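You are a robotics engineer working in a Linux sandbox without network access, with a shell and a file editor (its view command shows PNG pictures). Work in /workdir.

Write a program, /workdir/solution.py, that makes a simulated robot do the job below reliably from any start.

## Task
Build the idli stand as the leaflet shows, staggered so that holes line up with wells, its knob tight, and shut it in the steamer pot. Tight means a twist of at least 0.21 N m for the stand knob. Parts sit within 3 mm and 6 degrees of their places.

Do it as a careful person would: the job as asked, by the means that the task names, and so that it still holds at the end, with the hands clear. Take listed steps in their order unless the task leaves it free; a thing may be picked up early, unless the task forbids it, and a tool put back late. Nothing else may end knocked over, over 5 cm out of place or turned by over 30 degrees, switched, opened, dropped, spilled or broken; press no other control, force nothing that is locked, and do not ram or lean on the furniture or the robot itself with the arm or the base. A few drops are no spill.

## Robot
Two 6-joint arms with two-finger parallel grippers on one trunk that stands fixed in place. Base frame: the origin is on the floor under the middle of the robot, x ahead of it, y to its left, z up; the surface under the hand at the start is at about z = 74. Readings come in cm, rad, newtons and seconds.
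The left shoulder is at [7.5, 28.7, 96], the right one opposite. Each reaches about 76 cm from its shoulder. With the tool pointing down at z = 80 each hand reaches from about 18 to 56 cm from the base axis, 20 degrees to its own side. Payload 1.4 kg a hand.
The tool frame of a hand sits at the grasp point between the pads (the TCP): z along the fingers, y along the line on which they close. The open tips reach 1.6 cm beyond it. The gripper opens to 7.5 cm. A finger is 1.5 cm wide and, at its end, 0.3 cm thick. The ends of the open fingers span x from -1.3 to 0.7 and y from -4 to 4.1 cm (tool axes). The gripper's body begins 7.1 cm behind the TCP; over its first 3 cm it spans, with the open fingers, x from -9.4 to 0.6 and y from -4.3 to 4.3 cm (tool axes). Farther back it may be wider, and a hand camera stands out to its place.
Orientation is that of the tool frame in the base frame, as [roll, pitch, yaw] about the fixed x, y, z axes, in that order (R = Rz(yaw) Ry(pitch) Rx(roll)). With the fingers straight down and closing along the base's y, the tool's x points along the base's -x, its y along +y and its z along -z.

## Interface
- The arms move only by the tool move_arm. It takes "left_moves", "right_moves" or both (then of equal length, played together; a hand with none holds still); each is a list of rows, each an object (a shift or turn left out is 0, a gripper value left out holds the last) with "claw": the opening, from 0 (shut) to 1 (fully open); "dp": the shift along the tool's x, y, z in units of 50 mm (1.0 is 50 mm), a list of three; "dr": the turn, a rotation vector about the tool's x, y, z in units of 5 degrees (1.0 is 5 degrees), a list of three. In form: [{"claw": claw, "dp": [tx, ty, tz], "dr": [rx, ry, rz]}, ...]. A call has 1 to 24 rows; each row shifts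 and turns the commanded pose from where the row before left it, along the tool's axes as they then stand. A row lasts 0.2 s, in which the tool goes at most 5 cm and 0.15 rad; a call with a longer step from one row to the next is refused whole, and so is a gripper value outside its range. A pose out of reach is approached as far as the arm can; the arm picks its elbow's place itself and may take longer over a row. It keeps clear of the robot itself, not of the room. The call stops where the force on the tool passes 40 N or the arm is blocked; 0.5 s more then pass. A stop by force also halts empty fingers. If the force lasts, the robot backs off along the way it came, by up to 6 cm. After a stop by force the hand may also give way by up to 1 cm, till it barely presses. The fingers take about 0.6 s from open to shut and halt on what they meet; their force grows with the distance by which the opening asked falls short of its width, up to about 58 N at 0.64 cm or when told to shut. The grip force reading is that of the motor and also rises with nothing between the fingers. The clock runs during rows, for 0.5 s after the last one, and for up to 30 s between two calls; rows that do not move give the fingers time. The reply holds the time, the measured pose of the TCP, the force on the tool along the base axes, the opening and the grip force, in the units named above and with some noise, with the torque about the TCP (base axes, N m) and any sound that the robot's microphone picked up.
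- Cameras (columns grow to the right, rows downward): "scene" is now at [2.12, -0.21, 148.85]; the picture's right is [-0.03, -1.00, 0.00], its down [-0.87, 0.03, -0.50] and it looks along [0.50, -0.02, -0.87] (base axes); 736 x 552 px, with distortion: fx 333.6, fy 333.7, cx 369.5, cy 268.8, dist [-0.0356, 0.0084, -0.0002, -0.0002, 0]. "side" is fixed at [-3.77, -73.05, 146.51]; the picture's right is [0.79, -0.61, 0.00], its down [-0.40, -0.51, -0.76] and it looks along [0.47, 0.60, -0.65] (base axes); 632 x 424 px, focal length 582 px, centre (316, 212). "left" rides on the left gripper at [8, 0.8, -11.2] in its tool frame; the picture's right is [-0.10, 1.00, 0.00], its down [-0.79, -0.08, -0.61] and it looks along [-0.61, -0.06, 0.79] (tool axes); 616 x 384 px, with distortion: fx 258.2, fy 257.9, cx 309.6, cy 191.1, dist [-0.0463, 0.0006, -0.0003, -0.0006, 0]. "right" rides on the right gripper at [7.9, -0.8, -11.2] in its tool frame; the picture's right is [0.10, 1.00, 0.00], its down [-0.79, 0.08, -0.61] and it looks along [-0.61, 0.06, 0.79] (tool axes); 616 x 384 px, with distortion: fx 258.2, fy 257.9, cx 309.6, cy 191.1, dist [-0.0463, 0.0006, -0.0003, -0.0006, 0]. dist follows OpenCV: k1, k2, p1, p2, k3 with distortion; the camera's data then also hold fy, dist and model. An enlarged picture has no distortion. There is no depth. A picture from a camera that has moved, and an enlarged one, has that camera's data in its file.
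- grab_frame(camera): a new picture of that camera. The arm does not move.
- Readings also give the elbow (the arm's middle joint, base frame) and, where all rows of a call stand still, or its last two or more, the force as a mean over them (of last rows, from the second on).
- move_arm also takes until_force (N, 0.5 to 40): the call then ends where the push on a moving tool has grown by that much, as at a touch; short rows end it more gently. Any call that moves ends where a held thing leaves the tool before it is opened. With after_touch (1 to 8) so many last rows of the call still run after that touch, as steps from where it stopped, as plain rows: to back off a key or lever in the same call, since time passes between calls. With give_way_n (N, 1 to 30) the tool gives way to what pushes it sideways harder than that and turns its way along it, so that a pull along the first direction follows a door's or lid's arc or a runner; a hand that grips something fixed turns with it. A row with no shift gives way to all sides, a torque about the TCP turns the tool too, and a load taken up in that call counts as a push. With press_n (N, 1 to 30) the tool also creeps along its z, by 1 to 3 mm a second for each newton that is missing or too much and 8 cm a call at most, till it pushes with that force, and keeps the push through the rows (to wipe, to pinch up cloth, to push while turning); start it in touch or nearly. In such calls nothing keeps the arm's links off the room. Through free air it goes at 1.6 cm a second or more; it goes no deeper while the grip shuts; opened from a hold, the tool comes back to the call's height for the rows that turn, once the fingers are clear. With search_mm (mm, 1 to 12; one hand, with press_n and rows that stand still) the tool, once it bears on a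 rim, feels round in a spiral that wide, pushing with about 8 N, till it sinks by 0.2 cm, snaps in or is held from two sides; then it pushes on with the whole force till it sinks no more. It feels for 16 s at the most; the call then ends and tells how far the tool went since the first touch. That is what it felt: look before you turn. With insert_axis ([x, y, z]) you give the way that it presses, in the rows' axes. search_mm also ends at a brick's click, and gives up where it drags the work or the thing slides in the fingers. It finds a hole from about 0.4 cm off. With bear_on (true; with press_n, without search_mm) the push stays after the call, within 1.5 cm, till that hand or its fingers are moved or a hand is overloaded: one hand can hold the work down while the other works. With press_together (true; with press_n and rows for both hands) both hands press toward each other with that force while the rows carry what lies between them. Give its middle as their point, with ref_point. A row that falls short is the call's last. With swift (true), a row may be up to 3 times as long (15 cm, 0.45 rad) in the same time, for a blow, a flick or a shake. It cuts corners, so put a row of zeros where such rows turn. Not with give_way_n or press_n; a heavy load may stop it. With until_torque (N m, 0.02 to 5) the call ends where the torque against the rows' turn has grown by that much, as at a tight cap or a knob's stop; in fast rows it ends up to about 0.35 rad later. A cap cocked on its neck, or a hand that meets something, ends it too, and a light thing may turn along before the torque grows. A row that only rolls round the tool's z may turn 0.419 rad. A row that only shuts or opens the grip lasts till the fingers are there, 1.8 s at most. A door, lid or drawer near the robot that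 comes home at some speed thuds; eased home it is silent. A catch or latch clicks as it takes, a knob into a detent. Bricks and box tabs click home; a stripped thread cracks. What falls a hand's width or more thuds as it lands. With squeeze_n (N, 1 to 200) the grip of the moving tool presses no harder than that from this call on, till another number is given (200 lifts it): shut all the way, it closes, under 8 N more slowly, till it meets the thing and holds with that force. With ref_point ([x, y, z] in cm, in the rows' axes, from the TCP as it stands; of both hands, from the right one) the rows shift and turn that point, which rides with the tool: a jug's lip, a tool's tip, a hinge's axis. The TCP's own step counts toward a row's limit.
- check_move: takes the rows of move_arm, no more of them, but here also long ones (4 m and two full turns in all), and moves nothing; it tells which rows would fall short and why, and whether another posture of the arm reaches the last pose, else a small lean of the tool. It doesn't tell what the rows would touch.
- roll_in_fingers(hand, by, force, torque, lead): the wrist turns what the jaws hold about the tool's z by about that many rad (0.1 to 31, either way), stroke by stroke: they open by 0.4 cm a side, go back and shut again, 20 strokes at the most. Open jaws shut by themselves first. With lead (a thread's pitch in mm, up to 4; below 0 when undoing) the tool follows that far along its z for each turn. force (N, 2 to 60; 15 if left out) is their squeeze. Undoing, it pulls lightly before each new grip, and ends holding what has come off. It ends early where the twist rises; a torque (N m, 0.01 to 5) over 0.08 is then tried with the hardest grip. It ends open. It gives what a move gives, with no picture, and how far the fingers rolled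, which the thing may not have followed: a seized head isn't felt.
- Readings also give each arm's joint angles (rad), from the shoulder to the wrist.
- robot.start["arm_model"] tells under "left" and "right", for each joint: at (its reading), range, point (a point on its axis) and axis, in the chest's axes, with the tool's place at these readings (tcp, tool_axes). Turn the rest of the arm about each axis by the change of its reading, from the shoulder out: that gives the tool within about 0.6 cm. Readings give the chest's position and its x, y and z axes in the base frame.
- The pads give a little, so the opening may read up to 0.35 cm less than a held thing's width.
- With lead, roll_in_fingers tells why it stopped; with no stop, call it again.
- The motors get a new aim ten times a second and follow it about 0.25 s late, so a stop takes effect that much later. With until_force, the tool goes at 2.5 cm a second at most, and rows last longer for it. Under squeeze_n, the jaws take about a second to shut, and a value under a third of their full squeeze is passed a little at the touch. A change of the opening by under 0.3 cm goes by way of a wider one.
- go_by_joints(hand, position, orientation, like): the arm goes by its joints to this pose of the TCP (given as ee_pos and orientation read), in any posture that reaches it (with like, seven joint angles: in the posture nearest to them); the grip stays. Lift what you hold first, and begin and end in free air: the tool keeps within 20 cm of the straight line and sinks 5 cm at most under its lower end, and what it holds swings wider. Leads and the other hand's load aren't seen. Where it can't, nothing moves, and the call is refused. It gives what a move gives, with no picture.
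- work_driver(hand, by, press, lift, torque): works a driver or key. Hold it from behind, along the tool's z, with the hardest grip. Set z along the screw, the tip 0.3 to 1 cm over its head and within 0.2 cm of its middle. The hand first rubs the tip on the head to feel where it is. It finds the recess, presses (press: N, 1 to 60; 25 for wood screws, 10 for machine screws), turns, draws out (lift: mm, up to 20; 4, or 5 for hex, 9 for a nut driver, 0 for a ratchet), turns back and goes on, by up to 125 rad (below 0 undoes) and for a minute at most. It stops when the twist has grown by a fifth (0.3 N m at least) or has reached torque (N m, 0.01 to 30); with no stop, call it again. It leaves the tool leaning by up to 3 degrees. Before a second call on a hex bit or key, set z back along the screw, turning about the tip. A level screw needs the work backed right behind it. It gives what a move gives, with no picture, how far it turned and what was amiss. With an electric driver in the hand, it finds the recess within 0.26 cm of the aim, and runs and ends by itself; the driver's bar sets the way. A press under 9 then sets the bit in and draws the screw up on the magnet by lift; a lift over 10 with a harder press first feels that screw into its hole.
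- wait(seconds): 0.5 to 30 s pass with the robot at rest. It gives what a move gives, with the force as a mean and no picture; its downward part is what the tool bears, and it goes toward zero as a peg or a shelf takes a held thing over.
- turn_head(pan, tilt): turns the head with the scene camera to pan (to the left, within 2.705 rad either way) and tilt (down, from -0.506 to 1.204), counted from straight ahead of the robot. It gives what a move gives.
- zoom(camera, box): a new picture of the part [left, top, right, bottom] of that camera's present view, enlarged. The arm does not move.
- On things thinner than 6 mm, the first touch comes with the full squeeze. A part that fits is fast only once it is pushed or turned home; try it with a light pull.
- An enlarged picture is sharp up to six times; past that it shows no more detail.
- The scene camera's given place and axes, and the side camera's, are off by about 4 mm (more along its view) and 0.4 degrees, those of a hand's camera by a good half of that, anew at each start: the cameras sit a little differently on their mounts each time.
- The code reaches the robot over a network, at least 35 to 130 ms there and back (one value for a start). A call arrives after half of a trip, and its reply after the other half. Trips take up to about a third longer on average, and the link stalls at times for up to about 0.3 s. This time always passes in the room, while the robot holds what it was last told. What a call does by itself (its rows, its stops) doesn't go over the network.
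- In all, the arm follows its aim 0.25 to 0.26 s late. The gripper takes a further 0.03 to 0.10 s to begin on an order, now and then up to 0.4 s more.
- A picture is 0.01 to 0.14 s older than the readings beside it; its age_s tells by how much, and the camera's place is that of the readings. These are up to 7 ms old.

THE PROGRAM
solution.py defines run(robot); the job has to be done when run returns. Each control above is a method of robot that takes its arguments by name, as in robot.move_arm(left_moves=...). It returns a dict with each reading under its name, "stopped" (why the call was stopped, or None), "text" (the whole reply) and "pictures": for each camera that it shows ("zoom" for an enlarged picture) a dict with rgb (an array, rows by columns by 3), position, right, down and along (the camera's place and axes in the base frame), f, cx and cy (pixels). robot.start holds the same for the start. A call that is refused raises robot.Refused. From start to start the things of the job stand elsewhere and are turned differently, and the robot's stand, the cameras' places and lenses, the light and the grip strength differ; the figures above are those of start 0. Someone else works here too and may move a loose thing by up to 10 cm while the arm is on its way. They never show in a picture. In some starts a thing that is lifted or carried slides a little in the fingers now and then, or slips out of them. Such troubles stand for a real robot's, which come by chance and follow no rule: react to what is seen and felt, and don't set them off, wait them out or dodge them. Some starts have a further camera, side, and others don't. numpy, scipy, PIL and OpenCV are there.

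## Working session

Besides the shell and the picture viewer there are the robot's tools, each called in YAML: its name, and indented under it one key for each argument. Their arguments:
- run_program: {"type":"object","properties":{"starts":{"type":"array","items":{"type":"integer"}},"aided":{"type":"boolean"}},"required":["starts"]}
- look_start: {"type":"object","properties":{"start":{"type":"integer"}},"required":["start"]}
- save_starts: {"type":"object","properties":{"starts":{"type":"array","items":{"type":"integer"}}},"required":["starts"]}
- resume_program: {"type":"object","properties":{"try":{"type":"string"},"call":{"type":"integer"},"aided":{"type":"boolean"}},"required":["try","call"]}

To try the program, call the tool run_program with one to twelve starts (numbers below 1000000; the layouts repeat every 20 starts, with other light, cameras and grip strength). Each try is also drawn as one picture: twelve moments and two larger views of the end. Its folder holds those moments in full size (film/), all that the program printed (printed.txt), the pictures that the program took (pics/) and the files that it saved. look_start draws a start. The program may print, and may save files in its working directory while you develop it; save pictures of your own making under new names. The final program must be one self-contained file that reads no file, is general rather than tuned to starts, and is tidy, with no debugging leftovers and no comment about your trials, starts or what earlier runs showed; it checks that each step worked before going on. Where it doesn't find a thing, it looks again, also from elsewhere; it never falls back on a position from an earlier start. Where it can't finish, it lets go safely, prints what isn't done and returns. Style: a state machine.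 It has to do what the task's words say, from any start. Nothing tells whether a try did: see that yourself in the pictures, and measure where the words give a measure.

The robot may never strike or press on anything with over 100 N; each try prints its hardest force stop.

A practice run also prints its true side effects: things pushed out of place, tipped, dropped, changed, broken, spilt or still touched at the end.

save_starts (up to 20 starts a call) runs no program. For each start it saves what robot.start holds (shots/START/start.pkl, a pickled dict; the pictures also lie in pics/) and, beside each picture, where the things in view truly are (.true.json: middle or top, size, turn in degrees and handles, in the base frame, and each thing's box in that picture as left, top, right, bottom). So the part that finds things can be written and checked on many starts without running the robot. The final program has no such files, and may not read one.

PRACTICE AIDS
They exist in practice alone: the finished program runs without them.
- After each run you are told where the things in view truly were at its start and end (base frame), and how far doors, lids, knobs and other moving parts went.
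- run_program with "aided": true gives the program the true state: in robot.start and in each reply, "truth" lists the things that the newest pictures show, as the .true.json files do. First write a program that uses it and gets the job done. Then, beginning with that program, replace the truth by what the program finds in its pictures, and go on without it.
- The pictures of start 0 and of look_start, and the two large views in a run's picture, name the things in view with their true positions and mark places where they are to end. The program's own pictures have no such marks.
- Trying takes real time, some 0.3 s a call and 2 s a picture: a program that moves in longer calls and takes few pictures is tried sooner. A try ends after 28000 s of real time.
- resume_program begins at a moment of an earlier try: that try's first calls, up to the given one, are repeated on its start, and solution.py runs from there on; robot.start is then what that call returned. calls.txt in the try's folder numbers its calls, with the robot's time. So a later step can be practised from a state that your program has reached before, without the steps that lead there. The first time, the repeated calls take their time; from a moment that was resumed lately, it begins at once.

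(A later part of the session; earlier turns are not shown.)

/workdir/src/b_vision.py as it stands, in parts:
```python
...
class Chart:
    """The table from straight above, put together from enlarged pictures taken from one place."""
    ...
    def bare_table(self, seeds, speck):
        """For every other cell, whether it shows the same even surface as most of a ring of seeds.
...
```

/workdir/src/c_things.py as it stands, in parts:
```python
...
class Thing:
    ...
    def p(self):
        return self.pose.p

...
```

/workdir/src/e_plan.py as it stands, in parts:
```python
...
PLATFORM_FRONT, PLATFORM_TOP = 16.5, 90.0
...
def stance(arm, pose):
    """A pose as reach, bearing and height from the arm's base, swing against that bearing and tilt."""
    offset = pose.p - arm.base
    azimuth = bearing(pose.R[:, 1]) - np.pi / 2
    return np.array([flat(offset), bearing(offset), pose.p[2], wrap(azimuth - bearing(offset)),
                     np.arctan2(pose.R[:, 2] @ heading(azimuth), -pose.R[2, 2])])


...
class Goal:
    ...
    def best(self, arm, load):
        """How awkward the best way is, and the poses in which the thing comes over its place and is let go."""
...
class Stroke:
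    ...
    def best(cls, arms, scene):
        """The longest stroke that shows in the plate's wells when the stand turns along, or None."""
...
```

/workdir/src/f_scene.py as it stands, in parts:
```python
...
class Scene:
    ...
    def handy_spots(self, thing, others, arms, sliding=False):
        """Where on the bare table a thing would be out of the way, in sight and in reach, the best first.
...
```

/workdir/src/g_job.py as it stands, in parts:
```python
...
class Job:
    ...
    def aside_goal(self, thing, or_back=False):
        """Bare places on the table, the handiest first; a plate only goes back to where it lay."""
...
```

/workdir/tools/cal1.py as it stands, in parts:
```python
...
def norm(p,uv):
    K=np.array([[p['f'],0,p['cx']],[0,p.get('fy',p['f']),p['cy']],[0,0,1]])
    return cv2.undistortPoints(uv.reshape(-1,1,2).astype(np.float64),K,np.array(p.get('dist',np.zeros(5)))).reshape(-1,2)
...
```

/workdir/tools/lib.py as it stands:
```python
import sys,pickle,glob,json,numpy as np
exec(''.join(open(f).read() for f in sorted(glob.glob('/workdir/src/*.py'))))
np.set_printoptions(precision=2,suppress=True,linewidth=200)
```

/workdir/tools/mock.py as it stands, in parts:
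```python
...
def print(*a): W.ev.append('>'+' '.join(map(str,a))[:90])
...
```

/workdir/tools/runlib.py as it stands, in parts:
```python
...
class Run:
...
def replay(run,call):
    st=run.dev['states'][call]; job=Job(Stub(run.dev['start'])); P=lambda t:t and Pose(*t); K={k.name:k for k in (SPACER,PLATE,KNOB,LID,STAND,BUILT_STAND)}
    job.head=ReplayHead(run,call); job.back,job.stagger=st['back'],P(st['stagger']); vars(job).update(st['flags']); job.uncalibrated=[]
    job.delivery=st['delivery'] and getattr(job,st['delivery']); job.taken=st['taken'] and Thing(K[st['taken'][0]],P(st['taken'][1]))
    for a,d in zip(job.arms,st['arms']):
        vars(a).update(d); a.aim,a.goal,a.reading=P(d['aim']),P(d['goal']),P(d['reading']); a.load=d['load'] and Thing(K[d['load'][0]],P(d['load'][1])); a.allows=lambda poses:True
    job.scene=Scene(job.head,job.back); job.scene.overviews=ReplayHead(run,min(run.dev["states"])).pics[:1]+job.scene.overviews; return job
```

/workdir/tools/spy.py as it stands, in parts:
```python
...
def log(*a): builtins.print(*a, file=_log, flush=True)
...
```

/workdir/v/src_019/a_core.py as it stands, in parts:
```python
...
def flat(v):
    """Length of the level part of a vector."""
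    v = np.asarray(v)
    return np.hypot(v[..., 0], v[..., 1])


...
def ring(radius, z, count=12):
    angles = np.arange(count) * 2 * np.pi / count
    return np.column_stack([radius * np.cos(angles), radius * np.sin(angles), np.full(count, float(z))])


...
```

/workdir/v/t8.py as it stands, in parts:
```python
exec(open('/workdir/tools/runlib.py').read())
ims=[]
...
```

```bash
cd /workdir && cat tools/spy.py tools/runlib.py tools/ed.py v/exp_drop.py v/lim.py; ls runs | tail -20; ls v tools
```

```text
# ======================= dev logging
import builtins, pickle
np.set_printoptions(precision=2, suppress=True, linewidth=220)
_log = open('log.txt', 'w'); _T0 = time.time(); FITS = []; STATES = {}
LIMIT = globals().get('LIMIT', 1500)
def log(*a): builtins.print(*a, file=_log, flush=True)
class Halt(BaseException): pass
class Spy:
    def __init__(s, robot, n=0):
        s.r = robot; s.start = robot.start; s.Refused = robot.Refused; s.n = n; s.t = robot.start['time']; s.truth = robot.start.get('truth') or []; s.pic = 0
    def __getattr__(s, name):
        def call(**kw):
            s.n += 1
            try: r = getattr(s.r, name)(**kw)
            except s.Refused as e: log('  REFUSED', s.n, name, e); raise
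            s.t = r.get('time') or s.t
            if r.get('pictures'): s.pic = s.n
            if r.get('pictures') and 'truth' in r: s.truth = r['truth']
            extra = [l for l in r['text'].split('\n') if l and not l.startswith(('left_', 'right_', 'left joints', 'right joints', 'chest', 'head', 'time', 'stops so far'))]
            if name not in ('zoom', 'grab_frame') and (r.get('stopped') or extra) and 'every row is in reach' not in r['text']: log('  !', s.n, name, r.get('stopped'), extra)
            if s.t > LIMIT: raise Halt
            return r
        return call
TN = {'spacer': 'spacer sleeve', 'plate': 'idli plate', 'knob': 'stand knob', 'lid': 'steamer lid', 'pot': 'steamer pot', 'stand': 'idli stand', 'built stand': 'stand knob'}
def err(kind, pose):
    T = [t for t in SPY.truth if t['name'] == TN.get(kind.name)]
    if not T: return ''
    f = lambda t: np.r_[t['centre'][:2], t['foot_top_z'][1] - (HUB_HEIGHT if kind is PLATE else kind.body[-1][1])]
    t = min(T, key=lambda t: np.linalg.norm(f(t) - pose.p))
    return 'ERR %s%s tilt %s' % (pose.p - f(t), ' yaw %.0f' % (wrap(pose.yaw - (t['yaw'] + 30) * DEG, PLATE_PERIOD) / DEG) if kind is PLATE else '', t.get('tilt'))
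def ps(pose): return '%s yaw %.0f lean %.1f' % (pose.p, pose.yaw / DEG, pose.lean / DEG)
def st(arm, pose=None): return stance(arm, pose or arm.goal) * [1, 1 / DEG, 1, 1 / DEG, 1 / DEG]
def wrapm(cls, name, before=None, after=None):
    f = getattr(cls, name)
    def g(*a, **k):
        if before: before(*a, **k)
        r = f(*a, **k)
        if after: after(r, *a, **k)
        return r
    g.__name__ = name; setattr(cls, name, g)
VERBOSE = [False]
def keep(tag, view, guess, sigma, reach, r):
    FITS.append(dict(tag=tag, call=getattr(view, 'call', 0), vp=view.pose.p, vR=view.pose.R, gp=guess.p, gR=guess.R, sigma=sigma, reach=reach, p=r[0].p, R=r[0].R, share=r[1]))
    if VERBOSE[0]: log('      fit', tag, 'pic', getattr(view, 'call', 0), 'moved', r[0].p - guess.p, 'lean %.1f yaw %.0f' % (r[0].lean / DEG, r[0].yaw / DEG), 'share %.2f' % r[1])
wrapm(View, '__init__', after=lambda r, v, *a: setattr(v, 'call', SPY.pic))
ONAME = {id(ROD): 'ROD', id(ROD_IN_HUB): 'ROD_IN_HUB', id(THREADED_SPACER): 'THREADED_SPACER', id(BARE_SEAT): 'BARE_SEAT'}
for _k in 'SPACER PLATE KNOB LID POT STAND'.split():
    ONAME.setdefault(id(globals()[_k].outline), _k + '.outline'); ONAME.setdefault(id(globals()[_k].handle), _k + '.handle')
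    if globals()[_k] in NEAR_RIM: ONAME[id(NEAR_RIM[globals()[_k]])] = 'NEAR_RIM[%s]' % _k
wrapm(Outline, 'fit', after=lambda r, o, *a: keep(ONAME.get(id(o), '?'), *a, r))
def save_state(job):
    pp = lambda p: p and (p.p, p.R)
    STATES[SPY.n] = dict(level=pp(job.head.level), lens=pp(job.head.lens.pose), back=job.back, stagger=pp(job.stagger),
        flags={k: v for k, v in vars(job).items() if isinstance(v, (bool, int, float, np.bool_)) and k != 'back'}, taken=job.taken and (job.taken.kind.name, pp(job.taken.pose)), delivery=job.delivery and job.delivery.__name__,
        arms=[dict(error=a.error, aim=pp(a.aim), goal=pp(a.goal), trim=a.trim, weight=a.weight, parked=a.parked, reading=pp(a.reading), opening=a.opening, load=a.load and (a.load.kind.name, pp(a.load.pose))) for a in job.arms])
def enter(name):
    def f(job, *a):
        VERBOSE[0] = name not in ('look', 'begin', 'search')
        log('== %s call %d t %.0f real %.0f cpu %.0f' % (name, SPY.n, SPY.t, time.time() - _T0, time.process_time()), *a)
        if name == 'pick': log('   ', job.plan[0].kind.name, job.plan[0].p, job.plan[1].side, st(job.plan[1], job.plan[2]), '->', job.delivery.__name__)
    return f
for _n in 'begin calibrate look search pick thread restagger draw_near put_in_pot cover set_aside reach_knob screw tighten recover give_up finish'.split(): wrapm(Job, _n, before=enter(_n))
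def scene_start(sc, *a):
    if JOB[0] and not JOB[0].uncalibrated: save_state(JOB[0]); log('    state at call', SPY.n)
def scene_log(r, sc, *a):
    log('    scene tiers', sc.tiers, 'top_spacer', sc.top_spacer, 'covered', sc.covered, 'plates', len(sc.plates), 'spacers', len(sc.spacers), 'knob', bool(sc.knob))
    seen = []
    for t in [t for t in (sc.stand, sc.top_plate, sc.top_knob, sc.pot, sc.lid, sc.knob) if t] + sc.spacers + sc.plates:
        key = (t.kind.name, *np.round(t.p * 2))
        if not any(k[0] == key[0] and np.abs(np.subtract(k[1:], key[1:])).max() <= 1 for k in LAST) or t is sc.top_plate: log('      ', t.kind.name, ps(t.pose))
        seen.append(key)
    LAST[:] = seen
LAST = []; JOB = [None]
wrapm(Scene, '__init__', before=scene_start); wrapm(Scene, 'gather', after=scene_log)
wrapm(Job, 'sight', after=lambda r, j, arm, t: log('    sight', t.kind.name, r.p, 'off', r.p - t.p, err(t.kind, r)))
wrapm(Job, 'track', after=lambda r, j, arm, v: log('    track', r, ps(arm.load_pose), err(arm.load.kind, arm.load_pose)))
wrapm(Job, 'find_rod', after=lambda r, j, arm: log('    rod', r, 'off', r - j.scene.stand.p - ROD_TOP * UP, st(arm), err(STAND, Pose(r - ROD_TOP * UP))))
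wrapm(Job, 'slip_on', after=lambda r, j, arm, at: log('    slip_on', r, arm.load_pose.p - at.p))
wrapm(Arm, 'take_readings', after=lambda r, a, reply: setattr(a, 'force', np.array(reply[a.side + '_force'])))
wrapm(Arm, 'bear', after=lambda r, a, w: log('    bear %.1f' % w, SPY.n, lagtxt(a)))
wrapm(Arm, 'release', after=lambda r, a, w: log('    release', SPY.n, 'opening %.2f' % a.opening, lagtxt(a)))
lagtxt = lambda a: '%s lag %s F %s T %s' % (a.pose.p, a.lag / [1, 1, 1, DEG, DEG, DEG], a.force, a.torque)
wrapm(Arm, 'settle', after=lambda r, a, *k: log('    settle', SPY.n, lagtxt(a), 'trim', a.trim[:3]))
wrapm(Arm, 'slide', after=lambda r, a, *k, **kw: log('    slide', SPY.n, lagtxt(a)))
wrapm(Arm, 'turn_about', after=lambda r, a, p, ang, *k, **kw: log('    turn %.0f' % (ang / DEG), SPY.n, lagtxt(a)))
wrapm(Arm, 'grip', after=lambda r, a, *k, **kw: log('    grip', SPY.n, 'opening %.2f' % a.opening, lagtxt(a)))
wrapm(Arm, 'calibrate', after=lambda r, a, s: log('    cal', a.side, r, a.error / np.r_[[DEG] * 6, [1] * 6, [DEG] * 7] if len(s) > 5 else ''))
def resume(job, s):
    P = lambda t: t and Pose(*t); K = {k.name: k for k in (SPACER, PLATE, KNOB, LID, STAND, BUILT_STAND)}
    job.head.level, job.head.lens.pose, job.back, job.stagger = P(s['level']), P(s['lens']), s['back'], P(s['stagger'])
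    vars(job).update(s['flags']); job.uncalibrated = []; job.delivery = s['delivery'] and getattr(job, s['delivery']); job.taken = s['taken'] and Thing(K[s['taken'][0]], P(s['taken'][1]))
    for a, d in zip(job.arms, s['arms']):
        vars(a).update(d); a.aim, a.goal, a.reading = P(d['aim']), P(d['goal']), P(d['reading']); a.load = d['load'] and Thing(K[d['load'][0]], P(d['load'][1]))
    Job.begin = lambda self: self.look
    job.scene = type('Before', (), dict(overviews=[]))
def made(r, job, robot):
    JOB[0] = job
    if 'RESUME' in globals(): resume(job, RESUME)
wrapm(Job, '__init__', after=made)
_run = run
def run(robot):
    global SPY
    SPY = Spy(robot, globals().get('CALL', 0))
    if 'RESUME' in globals(): SPY.start = START
    try: _run(SPY)
    except Halt: builtins.print('dev halt')
    except Exception:
        import traceback; log(traceback.format_exc()); builtins.print('CRASH', traceback.format_exc()[-400:])
    finally:
        log('END call %d t %.0f real %.0f cpu %.0f' % (SPY.n, SPY.t, time.time() - _T0, time.process_time()))
        s0 = dict(SPY.start, pictures={k: dict(p, rgb=np.zeros_like(p['rgb'])) for k, p in SPY.start['pictures'].items()})
        import zlib
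        open('dev.pkl', 'wb').write(zlib.compress(pickle.dumps(dict(fits=FITS, states=STATES, start=s0))))
exec(open('/workdir/tools/data.py').read())
import zlib,os
class Run:
    def __init__(s,name):
        s.d=f'/workdir/runs/{name}'; s.dev=pickle.loads(zlib.decompress(open(s.d+'/dev.pkl','rb').read())); s.fits=s.dev['fits']
        calls=[l.split() for l in open(s.d+'/calls.txt')]; pc=[int(c[0]) for c in calls if c[3] in('zoom','grab_frame')]
        files=sorted([f for f in os.listdir(s.d+'/pics') if f.endswith('.png') and not f.startswith('000')],key=lambda f:int(f.split('_')[0]))
        s.n=(len(pc),len(files)); s.files=dict(zip(pc[-len(files):] if s.dev['states'] and 'resumed' in name else pc,files))
    def view(s,f):
        p=s.d+'/pics/'+s.files[f['call']]; j=json.load(open(p[:-3]+'json')); j['rgb']=cv2.imread(p)[...,::-1]
        return View(j,Pose(f['vp'],f['vR']))
    def at(s,call,tag=''): return [f for f in s.fits if f['call']==call and tag in f['tag']]
def fpose(f): return Pose(f['p'],f['R'])
def gpose(f): return Pose(f['gp'],f['gR'])
def show(run,call,k=1):
    F=run.at(call); v=run.view(F[0]); im=np.ascontiguousarray(np.clip(v.rgb,0,255).astype(np.uint8)); im=cv2.resize(im,None,fx=k,fy=k,interpolation=cv2.INTER_CUBIC); seen=set()
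    for f in F:
        if f['tag'] in seen: continue
        seen.add(f['tag'])
        px=v.project(fpose(f).apply(HOLES)) if f['tag']=='holes' else eval(f['tag']).in_picture(v,fpose(f))[1]
        for x,y in px: cv2.circle(im,(int(round((x+.5)*k*8-4)),int(round((y+.5)*k*8-4))),12,(0,255,0) if len(seen)==1 else (255,0,0),-1,cv2.LINE_AA,3)
    return im[::-1,::-1] if v.pose.R[2,1]>0 else im
class ReplayHead:
    """serves the recorded head pictures of the survey that began at a call"""
    def __init__(s,run,call):
        st=run.dev['states'][call]; s.level=Pose(*st['level']); s.pics=[]; c=call+1
        while c in run.files and c<call+30:
            p=run.d+'/pics/'+run.files[c]; j=json.load(open(p[:-3]+'json')); j['rgb']=cv2.imread(p)[...,::-1]; s.pics.append(View(j,s.level@picture_pose(j))); c+=1
        s.lens=View(run.dev['start']['pictures']['scene'],Pose(*st['lens'])); s.k=0; s.asked=0
    def look(s,point=None,radius=None):
        s.k+=1; s.asked+=1
        if s.k<=4: return s.pics[s.k-1]
        ok=[v for v in s.pics if v.pose.p[2]>140 and v.inside(v.project(point),.8*min(radius*v.scale(point),270))]
        return max(ok,key=lambda v:v.focal[0]) if ok else s.pics[0]
class Stub:
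    def __init__(s,start): s.start=start
def replay(run,call):
    st=run.dev['states'][call]; job=Job(Stub(run.dev['start'])); P=lambda t:t and Pose(*t); K={k.name:k for k in (SPACER,PLATE,KNOB,LID,STAND,BUILT_STAND)}
    job.head=ReplayHead(run,call); job.back,job.stagger=st['back'],P(st['stagger']); vars(job).update(st['flags']); job.uncalibrated=[]
    job.delivery=st['delivery'] and getattr(job,st['delivery']); job.taken=st['taken'] and Thing(K[st['taken'][0]],P(st['taken'][1]))
    for a,d in zip(job.arms,st['arms']):
        vars(a).update(d); a.aim,a.goal,a.reading=P(d['aim']),P(d['goal']),P(d['reading']); a.load=d['load'] and Thing(K[d['load'][0]],P(d['load'][1])); a.allows=lambda poses:True
    job.scene=Scene(job.head,job.back); job.scene.overviews=ReplayHead(run,min(run.dev["states"])).pics[:1]+job.scene.overviews; return job
def sub(f,a,b,n=1):
    f='/workdir/'+f; s=open(f).read(); assert s.count(a)>=1,(f,a); assert n==0 or s.count(a)==1,('many',f,a); open(f,'w').write(s.replace(a,b))
def between(f,a,b,new):
    f='/workdir/'+f; s=open(f).read(); i=s.index(a); j=s.index(b,i); open(f,'w').write(s[:i]+new+s[j:])
A,B,C,D,E,F,G=['src/'+n+'.py' for n in 'a_core b_vision c_things d_arm e_plan f_scene g_job'.split()]

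# practice experiment: let parts go on their way and see where they end
SCRIPT = [(SPACER, 1), (SPACER, 0), (PLATE, 1), (PLATE, 0), (SPACER, 1), (KNOB, 1), (PLATE, 1), (SPACER, 1), (LID, 1)]
_decide = Job.decide
def dropper(self):
    arm = self.carrier; kind = arm.load.kind
    goal = self.lid_goal() if kind is LID else self.rod_goal(kind)
    over = goal.best(arm, arm.load)[1]
    self.withdraw(arm)
    path = self.route(arm, arm.tip_for(over), None)
    k = min(int(RNG.uniform(0.25, 1.15) * len(path)), len(path))
    arm.follow(path[:max(k - 2, 1)])
    log('    DROP', kind.name, 'row', k, 'of', len(path), arm.load_pose.p, 'stand', self.scene.stand.p)
    arm.load, arm.weight = None, 0.0
    arm.follow(path[max(k - 2, 1):k] + [path[k - 1]] * 6, kind.opening)
    arm.way_out = arm.goal.p[2] + 3
    return self.look
Job.dropper = dropper
def decide(self):
    global RNG
    sc = self.scene
    if 'RNG' not in globals(): RNG = np.random.default_rng(int(abs(self.arms[0].error[3]) * 1e7))
    self.head.look()
    log('    TRUTH', SPY.n, [(t['name'], t['centre'], t['yaw'], t['tilt']) for t in SPY.truth if t['name'] in TN.values() and t['name'] != 'steamer pot'])
    if self.carrier or sc.lacks_small_parts and len(SCRIPT) == 9 and not self.lid_moved: return _decide(self)
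    while SCRIPT and sc.stand:
        kind, drop = SCRIPT.pop(0)
        things = {SPACER: sc.spacers, PLATE: sc.plates, KNOB: [sc.knob] if sc.knob else [], LID: [sc.lid] if sc.lid else []}[kind]
        if self.prepare(things, self.lid_goal() if kind is LID else self.rod_goal(kind), self.dropper if drop else self.thread): return self.pick
    raise Halt
Job.decide = decide
LIMIT=1100
020_start41
020_start43
020_start45
021_start1
021_start21
021_start41
022_start63
022_start64
022_start65
022_start66
022_start67
022_start73
022_start76
023_start79
023_start81
023_start82
023_start85
023_start88
023_start91
023_start97
tools:
build.sh
cal1.py
cal2.py
cal3.py
cal4.py
data.py
dev.py
e1.py
e10.py
e11.py
e12.py
e2.py
e3.py
e4.py
e5.py
e6.py
e7.py
e8.py
e8lib.py
e9.py
ed.py
embed.py
explib.py
fake.py
ik.py
keep.py
kin.py
knob.py
lib.py
mock.py
offlib.py
res.py
runlib.py
sheet.py
spy.py
tile.py

v:
a.png
b.png
c.png
cal1.pkl
cal3.pkl
dbg1.py
dbg2.py
dbg3.py
dbg4.py
e1.py
e2.py
e3.py
exp_drop.py
exp_fric.py
exp_k.py
hand.pkl
j1.py
knobs.pkl
levels.pkl
lim.py
m1.txt
m2.txt
o1.txt
o2.txt
q1.py
q2.py
q3.py
q4.py
q5.py
q6.py
q7.py
q8.py
rodviews.pkl
s1.py
s2.py
s3.py
s4.py
sheet0.png
sheet12.png
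sheet16.png
sheet4.png
sheet8.png
src_018
src_019
src_old
t.png
t1.py
t10.py
t2.png
t2.py
t3.py
t4.py
t5.py
t6.py
t7.py
t8.py
t9.py
u1.py
u10.py
u11.py
u2.py
u3.py
u4.py
u5.py
u6.py
u7.py
u8.py
u9.py
w1.py
w2.py
x.png
x1.py
x2.py
x3.py
```

```bash
cd /workdir && cat runs/023_start79/log.txt | cut -c1-220 | tail -60; ls runs/023_start79 runs/023_start79/pics | head -30
```

```text
== look call 90 t 92 real 319 cpu 13
    slide 91 [ 31.54 -45.52  83.1 ] lag [ 0.1   0.07 -0.21 -0.13  0.11 -0.01] F [-0.1  0.9 -5.1] T [ 0.01 -0.1  -0.01]
    state at call 92
    scene tiers 0 top_spacer False covered False plates 4 spacers 4 knob True
       spacer [ 26.05 -46.71  74.2 ] yaw 0 lean 0.1
    TRUTH 108 [('idli stand', [47.1, -8.3, 82.1], 160.0, 0), ('spacer sleeve', [35.1, -11.3, 75.0], 2.0, 0), ('idli plate', [30.2, 29.5, 75.5], -88.0, 0), ('spacer sleeve', [27.0, -47.1, 75.0], 89.0, 0), ('idli plate', [
== set_aside call 108 t 95 real 380 cpu 16
== recover call 108 t 95 real 380 cpu 16 there is no place for the lid
== look call 108 t 95 real 380 cpu 16
    state at call 108
    scene tiers 0 top_spacer False covered False plates 4 spacers 4 knob True
    TRUTH 123 [('idli stand', [47.1, -8.3, 82.1], 160.0, 0), ('spacer sleeve', [35.1, -11.3, 75.0], 2.0, 0), ('idli plate', [30.2, 29.5, 75.5], -88.0, 0), ('spacer sleeve', [27.0, -47.1, 75.0], 89.0, 0), ('idli plate', [
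== set_aside call 123 t 95 real 428 cpu 18
== recover call 123 t 95 real 428 cpu 18 there is no place for the lid
== look call 123 t 95 real 428 cpu 18
    state at call 123
    scene tiers 0 top_spacer False covered False plates 4 spacers 4 knob True
    TRUTH 138 [('idli stand', [47.1, -8.3, 82.1], 160.0, 0), ('spacer sleeve', [35.1, -11.3, 75.0], 2.0, 0), ('idli plate', [30.2, 29.5, 75.5], -88.0, 0), ('spacer sleeve', [27.0, -47.1, 75.0], 89.0, 0), ('idli plate', [
== set_aside call 138 t 95 real 470 cpu 20
== recover call 138 t 95 real 470 cpu 20 there is no place for the lid
== look call 138 t 95 real 470 cpu 20
    state at call 138
    scene tiers 0 top_spacer False covered False plates 4 spacers 4 knob True
    TRUTH 153 [('idli stand', [47.1, -8.3, 82.1], 160.0, 0), ('spacer sleeve', [35.1, -11.3, 75.0], 2.0, 0), ('idli plate', [30.2, 29.5, 75.5], -88.0, 0), ('spacer sleeve', [27.0, -47.1, 75.0], 89.0, 0), ('idli plate', [
== set_aside call 153 t 95 real 511 cpu 23
== recover call 153 t 95 real 511 cpu 23 there is no place for the lid
== look call 153 t 95 real 511 cpu 23
    state at call 153
    scene tiers 0 top_spacer False covered False plates 4 spacers 4 knob True
    TRUTH 168 [('idli stand', [47.1, -8.3, 82.1], 160.0, 0), ('spacer sleeve', [35.1, -11.3, 75.0], 2.0, 0), ('idli plate', [30.2, 29.5, 75.5], -88.0, 0), ('spacer sleeve', [27.0, -47.1, 75.0], 89.0, 0), ('idli plate', [
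== set_aside call 168 t 95 real 552 cpu 25
== recover call 168 t 95 real 552 cpu 25 there is no place for the lid
== look call 168 t 95 real 552 cpu 25
    state at call 168
    scene tiers 0 top_spacer False covered False plates 4 spacers 4 knob True
    TRUTH 183 [('idli stand', [47.1, -8.3, 82.1], 160.0, 0), ('spacer sleeve', [35.1, -11.3, 75.0], 2.0, 0), ('idli plate', [30.2, 29.5, 75.5], -88.0, 0), ('spacer sleeve', [27.0, -47.1, 75.0], 89.0, 0), ('idli plate', [
== set_aside call 183 t 95 real 592 cpu 28
== recover call 183 t 95 real 592 cpu 28 there is no place for the lid
== look call 183 t 95 real 592 cpu 28
    state at call 183
    scene tiers 0 top_spacer False covered False plates 4 spacers 4 knob True
    TRUTH 198 [('idli stand', [47.1, -8.3, 82.1], 160.0, 0), ('spacer sleeve', [35.1, -11.3, 75.0], 2.0, 0), ('idli plate', [30.2, 29.5, 75.5], -88.0, 0), ('spacer sleeve', [27.0, -47.1, 75.0], 89.0, 0), ('idli plate', [
== set_aside call 198 t 95 real 634 cpu 30
== recover call 198 t 95 real 634 cpu 30 there is no place for the lid
== look call 198 t 95 real 634 cpu 30
    state at call 198
    scene tiers 0 top_spacer False covered False plates 4 spacers 4 knob True
    TRUTH 213 [('idli stand', [47.1, -8.3, 82.1], 160.0, 0), ('spacer sleeve', [35.1, -11.3, 75.0], 2.0, 0), ('idli plate', [30.2, 29.5, 75.5], -88.0, 0), ('spacer sleeve', [27.0, -47.1, 75.0], 89.0, 0), ('idli plate', [
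== set_aside call 213 t 95 real 673 cpu 32
== recover call 213 t 95 real 673 cpu 33 there is no place for the lid
== give_up call 213 t 95 real 673 cpu 33
== set_aside call 213 t 95 real 673 cpu 33
    settle 214 [ 31.7  -45.71  82.82] lag [-0.08  0.25  0.12  0.04  0.08 -0.09] F [-4.7  4.4 -2.1] T [-0.11 -0.04 -0.08] trim [0. 0. 0.]
    slide 215 [ 31.69 -45.62  80.55] lag [-0.07  0.17  0.1   0.12  0.18 -0.04] F [-2.5  0.7 -0.5] T [0.04 0.06 0.01]
    settle 216 [ 31.54 -45.48  80.57] lag [ 0.08  0.02  0.07 -0.17 -0.24 -0.04] F [-1.6 -0.4 -2.2] T [ 0.05 -0.01  0.06] trim [-0.03  0.08  0.05]
    slide 217 [ 31.8  -45.49  80.  ] lag [-0.17  0.03 -0.15  0.15  0.38 -0.09] F [-0.9 -1.3 -1. ] T [0.04 0.04 0.03]
    bear 0.0 218 [ 31.65 -45.52  79.94] lag [-0.03  0.07 -0.1  -0.02  0.15  0.09] F [-1.3  0.9 -0.4] T [-0.02 -0.14 -0.02]
    release 219 opening 4.70 [ 31.64 -45.46  79.85] lag [-0.02  0.   -0.01  0.15  0.03 -0.05] F [-0.5 -0.2  0. ] T [ 0.01 -0.01  0.05]
    slide 220 [ 31.46 -45.31  83.06] lag [ 0.16 -0.15 -0.11 -0.04 -0.06 -0.09] F [-2.8  1.4 -2.3] T [-0.08 -0.06  0.01]
END call 221 t 134 real 696 cpu 33
runs/023_start79:
calls.txt
dev.pkl
film
film.png
log.txt
pics
printed.txt
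solution.py

runs/023_start79/pics:
000_left.json
000_left.png
000_right.json
000_right.png
000_scene.json
000_scene.png
000_side.json
000_side.png
005_scene.json
005_scene.png
006_zoom.json
006_zoom.png
007_zoom.json
007_zoom.png
008_zoom.json
008_zoom.png
009_zoom.json
009_zoom.png
010_zoom.json
```

```bash
cd /workdir && cat v/t8.py; head -30 tools/data.py; cat > v/y1.py <<'E'
exec(open('/workdir/tools/runlib.py').read())
r=Run('023_start79'); print(sorted(r.dev['states']))
job=replay(r,92); sc=job.scene; arm=job.carrier
print([(t.kind.name,t.p.round(1)) for t in sc.things])
th=job.taken; print(th.p, arm.side, stance(arm,arm.goal))
spots=sc.handy_spots(th,sc.things,job.arms); print(spots)
g=job.aside_goal(th,True); print(g.points, g.best(arm,arm.load))
seeds=[one.p+ring(one.kind.radius+2.5,0,36) for one in (sc.stand,sc.lid,th) if one]
bare=np.any([Chart([v]).bare_table(seeds,10.0) for v in sc.overviews],axis=0)
im=cv2.resize(np.clip(Chart(sc.overviews[:1]).rgb,0,255).astype(np.uint8),None,fx=.5,fy=.5)
im2=im.copy(); im2[bare,1]=255
cv2.imwrite('v/a.png',np.vstack([im[::-1,::-1,::-1],im2[::-1,::-1,::-1]]))
E
python3 v/y1.py
```

```text
exec(open('/workdir/tools/runlib.py').read())
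ims=[]
for n,c in [('019_start43',689),('019_start46',375),('019_start47',456)]:
    R=Run(n); j=replay(R,c); s=j.scene
    ch=Chart(s.overviews[1:]); seeds=[one.p + ring(one.kind.radius + 2.5, 0, 36) for one in (s.stand, s.lid)]
    bare=np.any([Chart([v]).bare_table(seeds,10) for v in s.overviews],axis=0); im=cv2.resize(ch.rgb,None,fx=.5,fy=.5,interpolation=cv2.INTER_AREA); im[bare]=im[bare]*.6+np.array([0,100,0])
    for p in j.near_goal().points:
        q=((p[:2]-Chart.CORNER)/.2).astype(int); cv2.circle(im,(int(q[1]),int(q[0])),2,(255,0,0),-1)
    q=((s.stand.p[:2]-Chart.CORNER)/.2).astype(int); cv2.circle(im,(int(q[1]),int(q[0])),28,(255,255,0),1)
    ims.append(im[::-1,::-1][80:430])
sheet(ims,1,900,'v/x.png')
exec(open('/workdir/tools/lib.py').read())
STARTS=[20,21,23,25,26,28,32,35]
def load(s): return pickle.load(open(f'/workdir/runs/017_start{s}/data.pkl','rb'))
def view_of(d,by=None):
    rgb=cv2.imdecode(d['png'],1) if 'png' in d else d['rgb']
    pose=Pose(d['p'],d['R'])
    return View(dict(rgb=rgb,f=d['f'],fy=d['fy'],cx=d['cx'],cy=d['cy'],dist=d['dist']),pose if by is None else by@pose)
def level_of(D):
    l=[d for d in D if d['tag']=='level'][0]; return Pose(l['p'],l['R'])
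def sheet(ims,cols,w,out,labels=None):
    o=[]
    for i,im in enumerate(ims):
        im=np.clip(im,0,255).astype(np.uint8)
        if im.ndim==2: im=np.dstack([im]*3)
        s=w/im.shape[1]; im=cv2.resize(np.ascontiguousarray(im[...,::-1]),(w,int(im.shape[0]*s)),interpolation=cv2.INTER_AREA if s<1 else cv2.INTER_CUBIC)
        if labels: cv2.putText(im,str(labels[i]),(4,16),0,0.5,(0,255,255),1)
        o.append(im)
    rows=[]
    for i in range(0,len(o),cols):
        g=o[i:i+cols]; h=max(a.shape[0] for a in g); R=np.zeros((h,w*cols,3),np.uint8)
        for j,a in enumerate(g): R[:a.shape[0],j*w:j*w+w]=a
        rows.append(R)
    cv2.imwrite(out,np.vstack(rows))
def draw(v,outline,pose,im=None,col=(0,255,0),k=1):
    im=v.rgb.copy() if im is None else im
    for x,y in outline.in_picture(v,pose)[1]: cv2.circle(im,(int(round((x+.5)*k*8-4)),int(round((y+.5)*k*8-4))),10,col,-1,cv2.LINE_AA,3)
    return im
def crop(v,outline,poses,pad=1.25):
    px=outline.in_picture(v,poses[-1])[1]; c=(px.min(0)+px.max(0))/2; h=(px.max(0)-px.min(0)).max()/2*pad; k=480/(2*h)
    M=np.array([[k,0,240-k*c[0]],[0,k,240-k*c[1]]]); im=cv2.warpAffine(v.rgb,M,(480,480),flags=cv2.INTER_CUBIC)
[66, 92, 108, 123, 138, 153, 168, 183, 198]
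[('pot', array([ 48.9, -31.8,  74. ])), ('stand', array([46.3, -8.1, 74. ])), ('knob', array([ 26.4, -11.3,  74.2])), ('plate', array([48.1, 12.3, 75.4])), ('plate', array([30.1, 11.6, 75.4])), ('plate', array([47.5, 30.3, 75.4])), ('plate', array([29.4, 29.7, 75.4])), ('spacer', array([ 28.4, -20. ,  74.2])), ('spacer', array([ 34.2, -11.1,  74.2])), ('spacer', array([33.4, -3.7, 74.2])), ('spacer', array([ 26.1, -46.7,  74.2])), ('pot handle', array([ 43.6, -23.6,  74. ])), ('pot handle', array([ 40.8, -26.3,  74. ])), ('pot handle', array([ 54.1, -40.1,  74. ])), ('pot handle', array([ 56.9, -37.4,  74. ]))]
[ 31.83 -45.57  73.88] right [29.   -0.7  97.    0.    0.43]
[array([ 29.05, -57.95,  74.  ])]
[array([ 29.05, -57.95,  74.  ])] (np.float64(2.368826955530342e-08), <__main__.Pose object at 0x7fe43d8033b0>, <__main__.Pose object at 0x7fe43d803350>)
```

View /workdir/v/a.png

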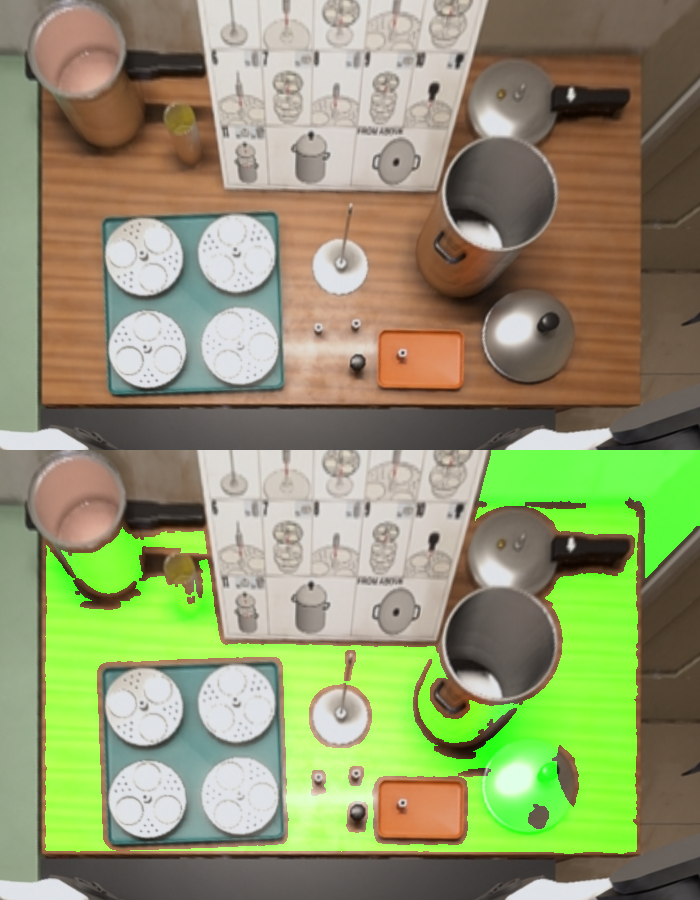

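```bash
cd /workdir && cat > v/y1.py <<'E'
exec(open('/workdir/tools/runlib.py').read())
r=Run('023_start79'); 
job=replay(r,92); sc=job.scene; arm=job.carrier
th=job.taken; kind=th.kind; print(job.back)
seeds=[one.p+ring(one.kind.radius+2.5,0,36) for one in (sc.stand,sc.lid,th) if one]
bare=np.any([Chart([v]).bare_table(seeds,10.0) for v in sc.overviews],axis=0)
places = Chart.CORNER + (2 * np.moveaxis(np.indices(bare.shape), 0, -1) + 0.5) * Chart.CELL
bare |= flat(places - th.p[:2]) < kind.radius + 2
bare &= (places[..., 0] < sc.back) & (places[..., 0] > PLATFORM_FRONT)
space = cv2.distanceTransform(bare.astype(np.uint8), cv2.DIST_L2, 5)*0.2
im=cv2.resize(np.clip(Chart(sc.overviews[1:]).rgb,0,255).astype(np.uint8),None,fx=.5,fy=.5)
im2=im.copy(); im2[bare,1]=255; im2[space>9.3]=(255,0,0)
cv2.imwrite('v/a.png',cv2.resize(np.vstack([im[::-1,::-1,::-1][150:,300:],im2[::-1,::-1,::-1][150:,300:]]),None,fx=1.5,fy=1.5))
E
python3 v/y1.py
```

```text
60.89015372609527
```

View /workdir/v/a.png

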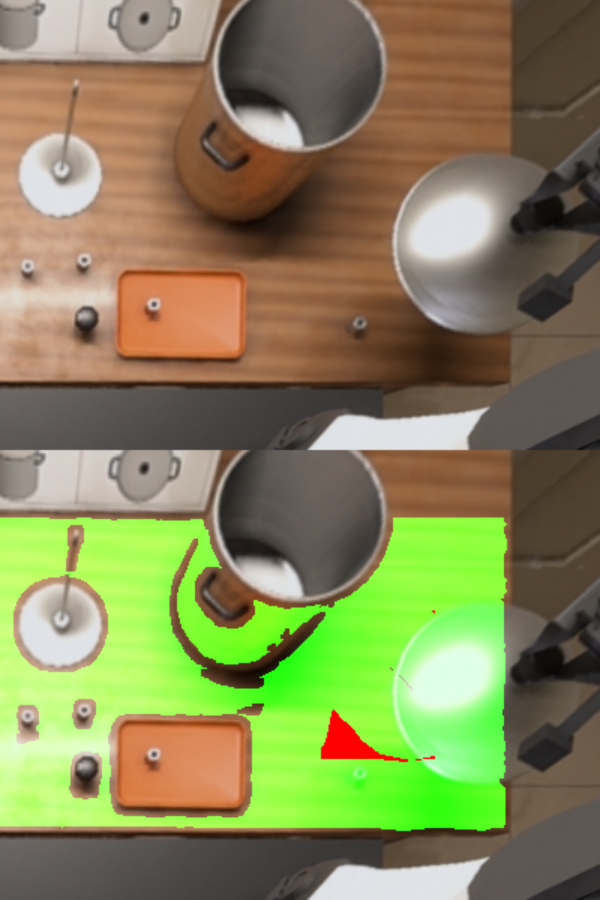

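```bash
cd /workdir && cat > v/y2.py <<'E'
import re,sys,numpy as np
for s in (81,82,85,88,91,97):
    print('---',s); last=None
    for l in open(f'/workdir/runs/023_start{s}/log.txt'):
        l=l.rstrip()
        if 'DROP' in l or l.startswith(('== recover','END','== thread')): print(l[:130])
        if 'TRUTH' in l:
            call=l.split()[1]; T=eval(l[l.index('['):])
            if last:
                new=[t for t in T if not any(t[0]==u[0] and np.linalg.norm(np.subtract(t[1],u[1]))<.3 for u in last)]
                if new: print('      ->',call,[(t[0].split()[-1],*t[1:]) for t in new])
            last=T
E
python3 v/y2.py
```

```text
--- 81
    DROP spacer row 9 of 12 [36.61 -8.45 91.71] stand [ 45.   -13.37  74.01]
      -> 106 [('sleeve', [38.4, -16.2, 74.7], 159.0, 90)]
== thread call 113 t 121 real 430 cpu 17
      -> 140 [('sleeve', [45.0, -13.9, 76.6], 111.0, 0)]
    DROP plate row 17 of 18 [43.86 -9.98 93.42] stand [ 44.98 -13.39  74.01]
      -> 170 [('plate', [52.2, -6.0, 75.3], 47.0, 172)]
    DROP spacer row 22 of 22 [ 43.45 -13.07  92.49] stand [ 44.99 -13.41  74.  ]
      -> 196 [('sleeve', [41.7, -14.0, 75.2], -125.0, 91)]
    DROP knob row 17 of 20 [ 38.32 -21.55  92.44] stand [ 44.99 -13.41  74.  ]
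      -> 221 [('knob', [38.4, -22.1, 75.6], -57.0, 0)]
    DROP spacer row 19 of 26 [ 39.67 -29.36  92.42] stand [ 44.99 -13.41  74.  ]
      -> 244 [('sleeve', [43.1, -25.5, 74.7], -28.0, 90)]
    DROP lid row 14 of 18 [ 41.65 -45.41  94.74] stand [ 44.99 -13.41  74.  ]
      -> 269 [('lid', [26.7, -59.3, 77.8], -22.0, 142)]
END call 269 t 285 real 915 cpu 36
--- 82
    DROP spacer row 3 of 13 [38.94 -5.92 77.71] stand [ 48.33 -14.04  73.99]
      -> 102 [('sleeve', [38.6, -5.9, 75.0], -99.0, 0)]
== thread call 109 t 122 real 401 cpu 18
      -> 135 [('sleeve', [47.7, -14.5, 76.6], -117.0, 0)]
    DROP plate row 16 of 19 [43.99 -5.73 93.49] stand [ 48.19 -14.14  73.98]
      -> 162 [('plate', [43.5, -5.9, 75.7], -109.0, 8)]
    DROP spacer row 15 of 21 [35.15 -8.69 92.38] stand [ 48.19 -14.14  73.99]
      -> 187 [('sleeve', [35.3, -8.7, 75.0], 114.0, 0)]
    DROP knob row 6 of 13 [ 38.31 -18.65  83.95] stand [ 48.19 -14.14  73.99]
    DROP spacer row 17 of 20 [ 40.62 -15.14  92.36] stand [ 48.19 -14.14  73.99]
      -> 238 [('sleeve', [40.4, -15.1, 75.0], 23.0, 0)]
    DROP lid row 16 of 18 [ 45.85 -41.81  94.76] stand [ 48.19 -14.14  73.99]
      -> 265 [('lid', [32.2, -59.4, 77.8], -12.0, 142)]
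END call 265 t 285 real 861 cpu 37
--- 85
    DROP spacer row 13 of 19 [41.25 -3.62 92.38] stand [57.09  1.83 73.99]
      -> 112 [('sleeve', [41.2, -3.7, 75.0], -66.0, 0)]
== thread call 119 t 126 real 439 cpu 18
      -> 146 [('sleeve', [57.1, 2.1, 76.6], -92.0, 0)]
    DROP plate row 10 of 15 [55.18 16.33 93.46] stand [57.14  1.83 73.99]
      -> 174 [('plate', [55.1, 16.5, 75.7], -81.0, 3)]
    DROP spacer row 13 of 15 [50.63 -1.29 92.52] stand [57.14  1.83 73.99]
      -> 202 [('sleeve', [50.6, -1.3, 75.0], -58.0, 0)]
    DROP knob row 4 of 13 [50.15 -7.94 79.11] stand [57.14  1.83 73.99]
    DROP spacer row 14 of 14 [56.26  0.97 92.31] stand [57.14  1.83 73.99]
      -> 257 [('sleeve', [52.0, -8.3, 74.7], 119.0, 90), ('knob', [47.6, -11.2, 75.6], -85.0, 0)]
    DROP lid row 10 of 18 [ 38.23 -40.72  94.31] stand [57.14  1.83 73.99]
      -> 285 [('lid', [38.5, -40.7, 77.8], -90.0, 0)]
END call 285 t 274 real 915 cpu 37
--- 88
    DROP spacer row 4 of 13 [49.97 -9.93 79.01] stand [39.08 -7.18 73.99]
      -> 114 [('sleeve', [50.2, -9.8, 75.0], 153.0, 0)]
== thread call 120 t 116 real 419 cpu 18
      -> 149 [('sleeve', [38.9, -7.3, 76.6], 164.0, 0)]
    DROP plate row 9 of 16 [43.84 11.81 93.38] stand [39.06 -7.17 73.99]
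      -> 178 [('plate', [43.9, 11.6, 75.5], -81.0, 0)]
== thread call 186 t 177 real 631 cpu 25
      -> 214 [('plate', [38.7, -7.1, 77.7], -89.0, 0)]
    DROP spacer row 7 of 15 [ 22.97 -14.27  87.17] stand [38.82 -7.   74.  ]
      -> 244 [('sleeve', [22.3, -12.9, 74.7], -90.0, 90)]
    DROP knob row 12 of 13 [34.32 -4.21 92.48] stand [38.82 -7.   74.  ]
      -> 271 [('knob', [34.0, -4.0, 78.9], 152.0, 7)]
    DROP plate row 18 of 23 [45.23  7.28 93.47] stand [38.96 -7.08 74.  ]
      -> 301 [('plate', [45.4, 7.4, 75.8], -142.0, 6)]
    DROP spacer row 19 of 19 [38.11 -9.06 92.62] stand [38.96 -7.08 74.  ]
      -> 330 [('sleeve', [43.0, -14.0, 74.7], -40.0, 90)]
    DROP lid row 10 of 22 [ 27.96 -45.94  94.65] stand [38.91 -7.07 74.  ]
      -> 357 [('lid', [27.4, -46.0, 77.8], -89.0, 0)]
END call 357 t 332 real 1052 cpu 43
--- 91
    DROP spacer row 13 of 13 [45.62 -9.49 92.51] stand [47.07 -9.55 74.  ]
      -> 108 [('sleeve', [34.3, -5.9, 75.0], 3.0, 180)]
== thread call 115 t 116 real 412 cpu 18
      -> 142 [('sleeve', [47.0, -10.1, 76.6], 1.0, 180)]
    DROP plate row 18 of 19 [44.18 -5.05 93.53] stand [47.12 -9.74 73.99]
      -> 169 [('plate', [40.1, -0.9, 75.4], 174.0, 172)]
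== thread call 177 t 180 real 625 cpu 26
== recover call 180 t 185 real 639 cpu 26 the stand is not where it was
== recover call 181 t 191 real 652 cpu 26 the plate has slipped out of the fingers
      -> 197 [('plate', [40.0, -1.6, 75.2], 176.0, 178), ('plate', [36.4, -50.5, 77.5], -121.0, 27), ('lid', [27.7, -50.7, 77.8], -92.0, 0)]
    DROP spacer row 10 of 18 [ 33.23 -11.18  92.54] stand [47.11 -9.74 73.99]
      -> 224 [('sleeve', [33.3, -11.7, 75.0], 105.0, 0)]
== recover call 227 t 233 real 766 cpu 32 the knob is not where it was
    DROP plate row 6 of 24 [45.68 29.21 85.3 ] stand [47.11 -9.74 74.  ]
    DROP spacer row 12 of 14 [ 40.05 -10.08  92.39] stand [47.11 -9.74 74.  ]
      -> 292 [('sleeve', [40.4, -10.1, 75.0], 100.0, 0)]
    DROP lid row 22 of 22 [ 43.41 -38.46  94.73] stand [47.11 -9.74 74.  ]
      -> 317 [('plate', [41.9, -52.7, 75.1], -116.0, 0), ('lid', [44.3, -38.1, 93.2], -20.0, 11)]
END call 317 t 312 real 974 cpu 43
--- 97
    DROP spacer row 11 of 14 [37.63 -5.71 92.29] stand [ 46.88 -10.91  73.99]
      -> 110 [('sleeve', [38.2, -5.5, 75.0], -138.0, 0)]
== thread call 117 t 124 real 429 cpu 17
      -> 145 [('sleeve', [47.0, -11.1, 76.6], 103.0, 0)]
    DROP plate row 12 of 17 [42.    3.12 93.49] stand [ 46.87 -10.95  74.  ]
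      -> 174 [('plate', [42.2, 1.8, 75.5], -73.0, 4)]
    DROP spacer row 12 of 14 [ 38.41 -10.46  92.36] stand [ 46.87 -10.95  74.  ]
      -> 202 [('sleeve', [40.0, -10.9, 74.7], 94.0, 90)]
    DROP knob row 11 of 17 [ 30.75 -16.93  92.32] stand [ 46.87 -10.95  73.99]
      -> 231 [('knob', [34.0, -16.0, 75.6], -159.0, 0)]
    DROP spacer row 9 of 18 [ 27.1  -26.12  91.7 ] stand [ 46.87 -10.95  73.99]
      -> 260 [('sleeve', [27.7, -26.5, 75.0], 136.0, 0)]
    DROP lid row 12 of 18 [ 42.13 -48.57  94.55] stand [ 46.87 -10.95  73.99]
      -> 287 [('lid', [42.9, -48.3, 83.1], -67.0, 56)]
END call 287 t 287 real 921 cpu 36
```

```bash
cd /workdir && grep -l "slipped out" runs/*/log.txt; for f in $(grep -l "slipped out" runs/*/log.txt); do echo "#### $f"; grep -n -B7 -A0 "recover.*slipped out" $f | cut -c1-200 | head -24; done
```

```text
runs/018_start42/log.txt
runs/022_start64/log.txt
runs/022_start66/log.txt
runs/023_start91/log.txt
#### runs/018_start42/log.txt
64-      fit holes pic 116 moved [ 0.1   0.18 -0.15] lean 0.3 yaw -37 share 12.00
65-    sight plate [31.83  6.75 75.24] off [ 0.1   0.18 -0.15] ERR [ 0.43  0.45 -0.16] yaw -0 tilt 0
66-    settle 119 [31.89  6.78 75.63] lag [-0.06 -0.    0.02 -0.17  0.24  0.  ] F [ 0.2 -0.4  1.2] T [-0.08 -0.02 -0.02] trim [ 0.19 -0.03 -0.19]
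67-    grip 120 opening 1.64 [31.89  6.75 75.6 ] lag [-0.05  0.03  0.04 -0.29  0.05 -0.05] F [-0.9 -0.4  1. ] T [-0.01 -0.02  0.  ]
68-== thread call 121 t 137 real 307 cpu 15
69-    slide 122 [31.64  6.6  78.1 ] lag [ 0.19  0.17  0.54  0.05 -0.55 -0.05] F [ 0.1  0.5 -2.3] T [ 0.03 -0.04  0.02]
70-  ! 123 move_arm stopped in row 8 (right hand): the held thing left the tool; the commanded pose is now the measured one ['stopped in row 8 (right hand): the held thing left the tool; the commanded
71:== recover call 123 t 140 real 311 cpu 15 the plate has slipped out of the fingers
#### runs/022_start64/log.txt
171-    slide 247 [49.22 13.4  75.67] lag [ 0.06 -0.04  0.02 -0.1   0.13  0.14] F [ 0.2 -0.3  1.1] T [ 0.04  0.07 -0.02]
172-    settle 247 [49.22 13.4  75.67] lag [ 0.06 -0.04  0.02 -0.1   0.13  0.14] F [ 0.2 -0.3  1.1] T [ 0.04  0.07 -0.02] trim [ 0.    0.03 -0.03]
173-    grip 248 opening 1.58 [49.22 13.42 75.67] lag [ 0.06 -0.06  0.02 -0.03  0.13 -0.06] F [-0.1  0.6  1.2] T [-0.01  0.01 -0.03]
174-    bear 1.3 249 [49.31 13.4  75.71] lag [-0.03 -0.03 -0.02 -0.03  0.01 -0.12] F [0.7 0.3 1.8] T [-0.04  0.12 -0.02]
175-== thread call 249 t 236 real 588 cpu 29
176-    slide 250 [49.24 13.45 78.64] lag [ 0.03 -0.09  0.05 -0.05 -0.22 -0.12] F [-0.3 -0.4 -6.7] T [-0.07 -0.12  0.08]
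177-  ! 251 move_arm stopped in row 17 (left hand): the held thing left the tool; the commanded pose is now the measured one ['heard: thud', 'stopped in row 17 (left hand): the held thing left the too
178:== recover call 251 t 241 real 599 cpu 29 the plate has slipped out of the fingers
#### runs/022_start66/log.txt
536-    slide 518 [ 37.42 -51.13  80.75] lag [ 0.02  0.1   0.01  0.08 -0.17 -0.03] F [-0.9  2.6  2.9] T [ 0.    0.05 -0.11]
537-    slide 519 [ 37.4  -51.02  79.8 ] lag [ 0.04 -0.01 -0.04 -0.09 -0.19 -0.14] F [0.2 0.4 1.2] T [ 0.05  0.05 -0.02]
538-    settle 519 [ 37.4  -51.02  79.8 ] lag [ 0.04 -0.01 -0.04 -0.09 -0.19 -0.14] F [0.2 0.4 1.2] T [ 0.05  0.05 -0.02] trim [-0.05 -0.42 -0.28]
539-    grip 520 opening 3.08 [ 37.37 -50.96  79.74] lag [ 0.07 -0.08  0.02 -0.17  0.   -0.28] F [ 0.9 -0.6  1.5] T [0.08 0.05 0.03]
540-    bear 2.2 521 [ 37.51 -51.11  79.89] lag [-0.07  0.08 -0.13  0.2   0.02  0.09] F [-2.1  1.8 -1.3] T [-0.01 -0.07  0.02]
541-== cover call 521 t 689 real 1717 cpu 49
542-  ! 522 move_arm stopped in row 3 (right hand): the held thing left the tool; the commanded pose is now the measured one ['stopped in row 3 (right hand): the held thing left the tool; the commande
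543:== recover call 522 t 691 real 1720 cpu 49 the lid has slipped out of the fingers
#### runs/023_start91/log.txt
116-== thread call 177 t 180 real 625 cpu 26
117-    slide 178 [44.43  9.29 78.22] lag [ 0.26  0.12  0.43  0.36 -0.5  -0.08] F [ 1.6  0.3 -4.4] T [ 0.07 -0.03  0.01]
118-    settle 179 [47.35 -9.65 94.02] lag [-0.23 -0.02 -0.16  0.05  0.35 -0.13] F [ 0.9  1.4 -1. ] T [ 0.04  0.01 -0.04] trim [0. 0. 0.]
119-      fit NEAR_RIM[STAND] pic 180 moved [-0.01 -0.    0.  ] lean 0.3 yaw -0 share 0.47
120-== recover call 180 t 185 real 639 cpu 26 the stand is not where it was
121-== look call 180 t 185 real 639 cpu 26
122-  ! 181 move_arm stopped in row 22 (right hand): the held thing left the tool; the commanded pose is now the measured one ['heard: thud', 'stopped in row 22 (right hand): the held thing left the t
123:== recover call 181 t 191 real 652 cpu 26 the plate has slipped out of the fingers
```

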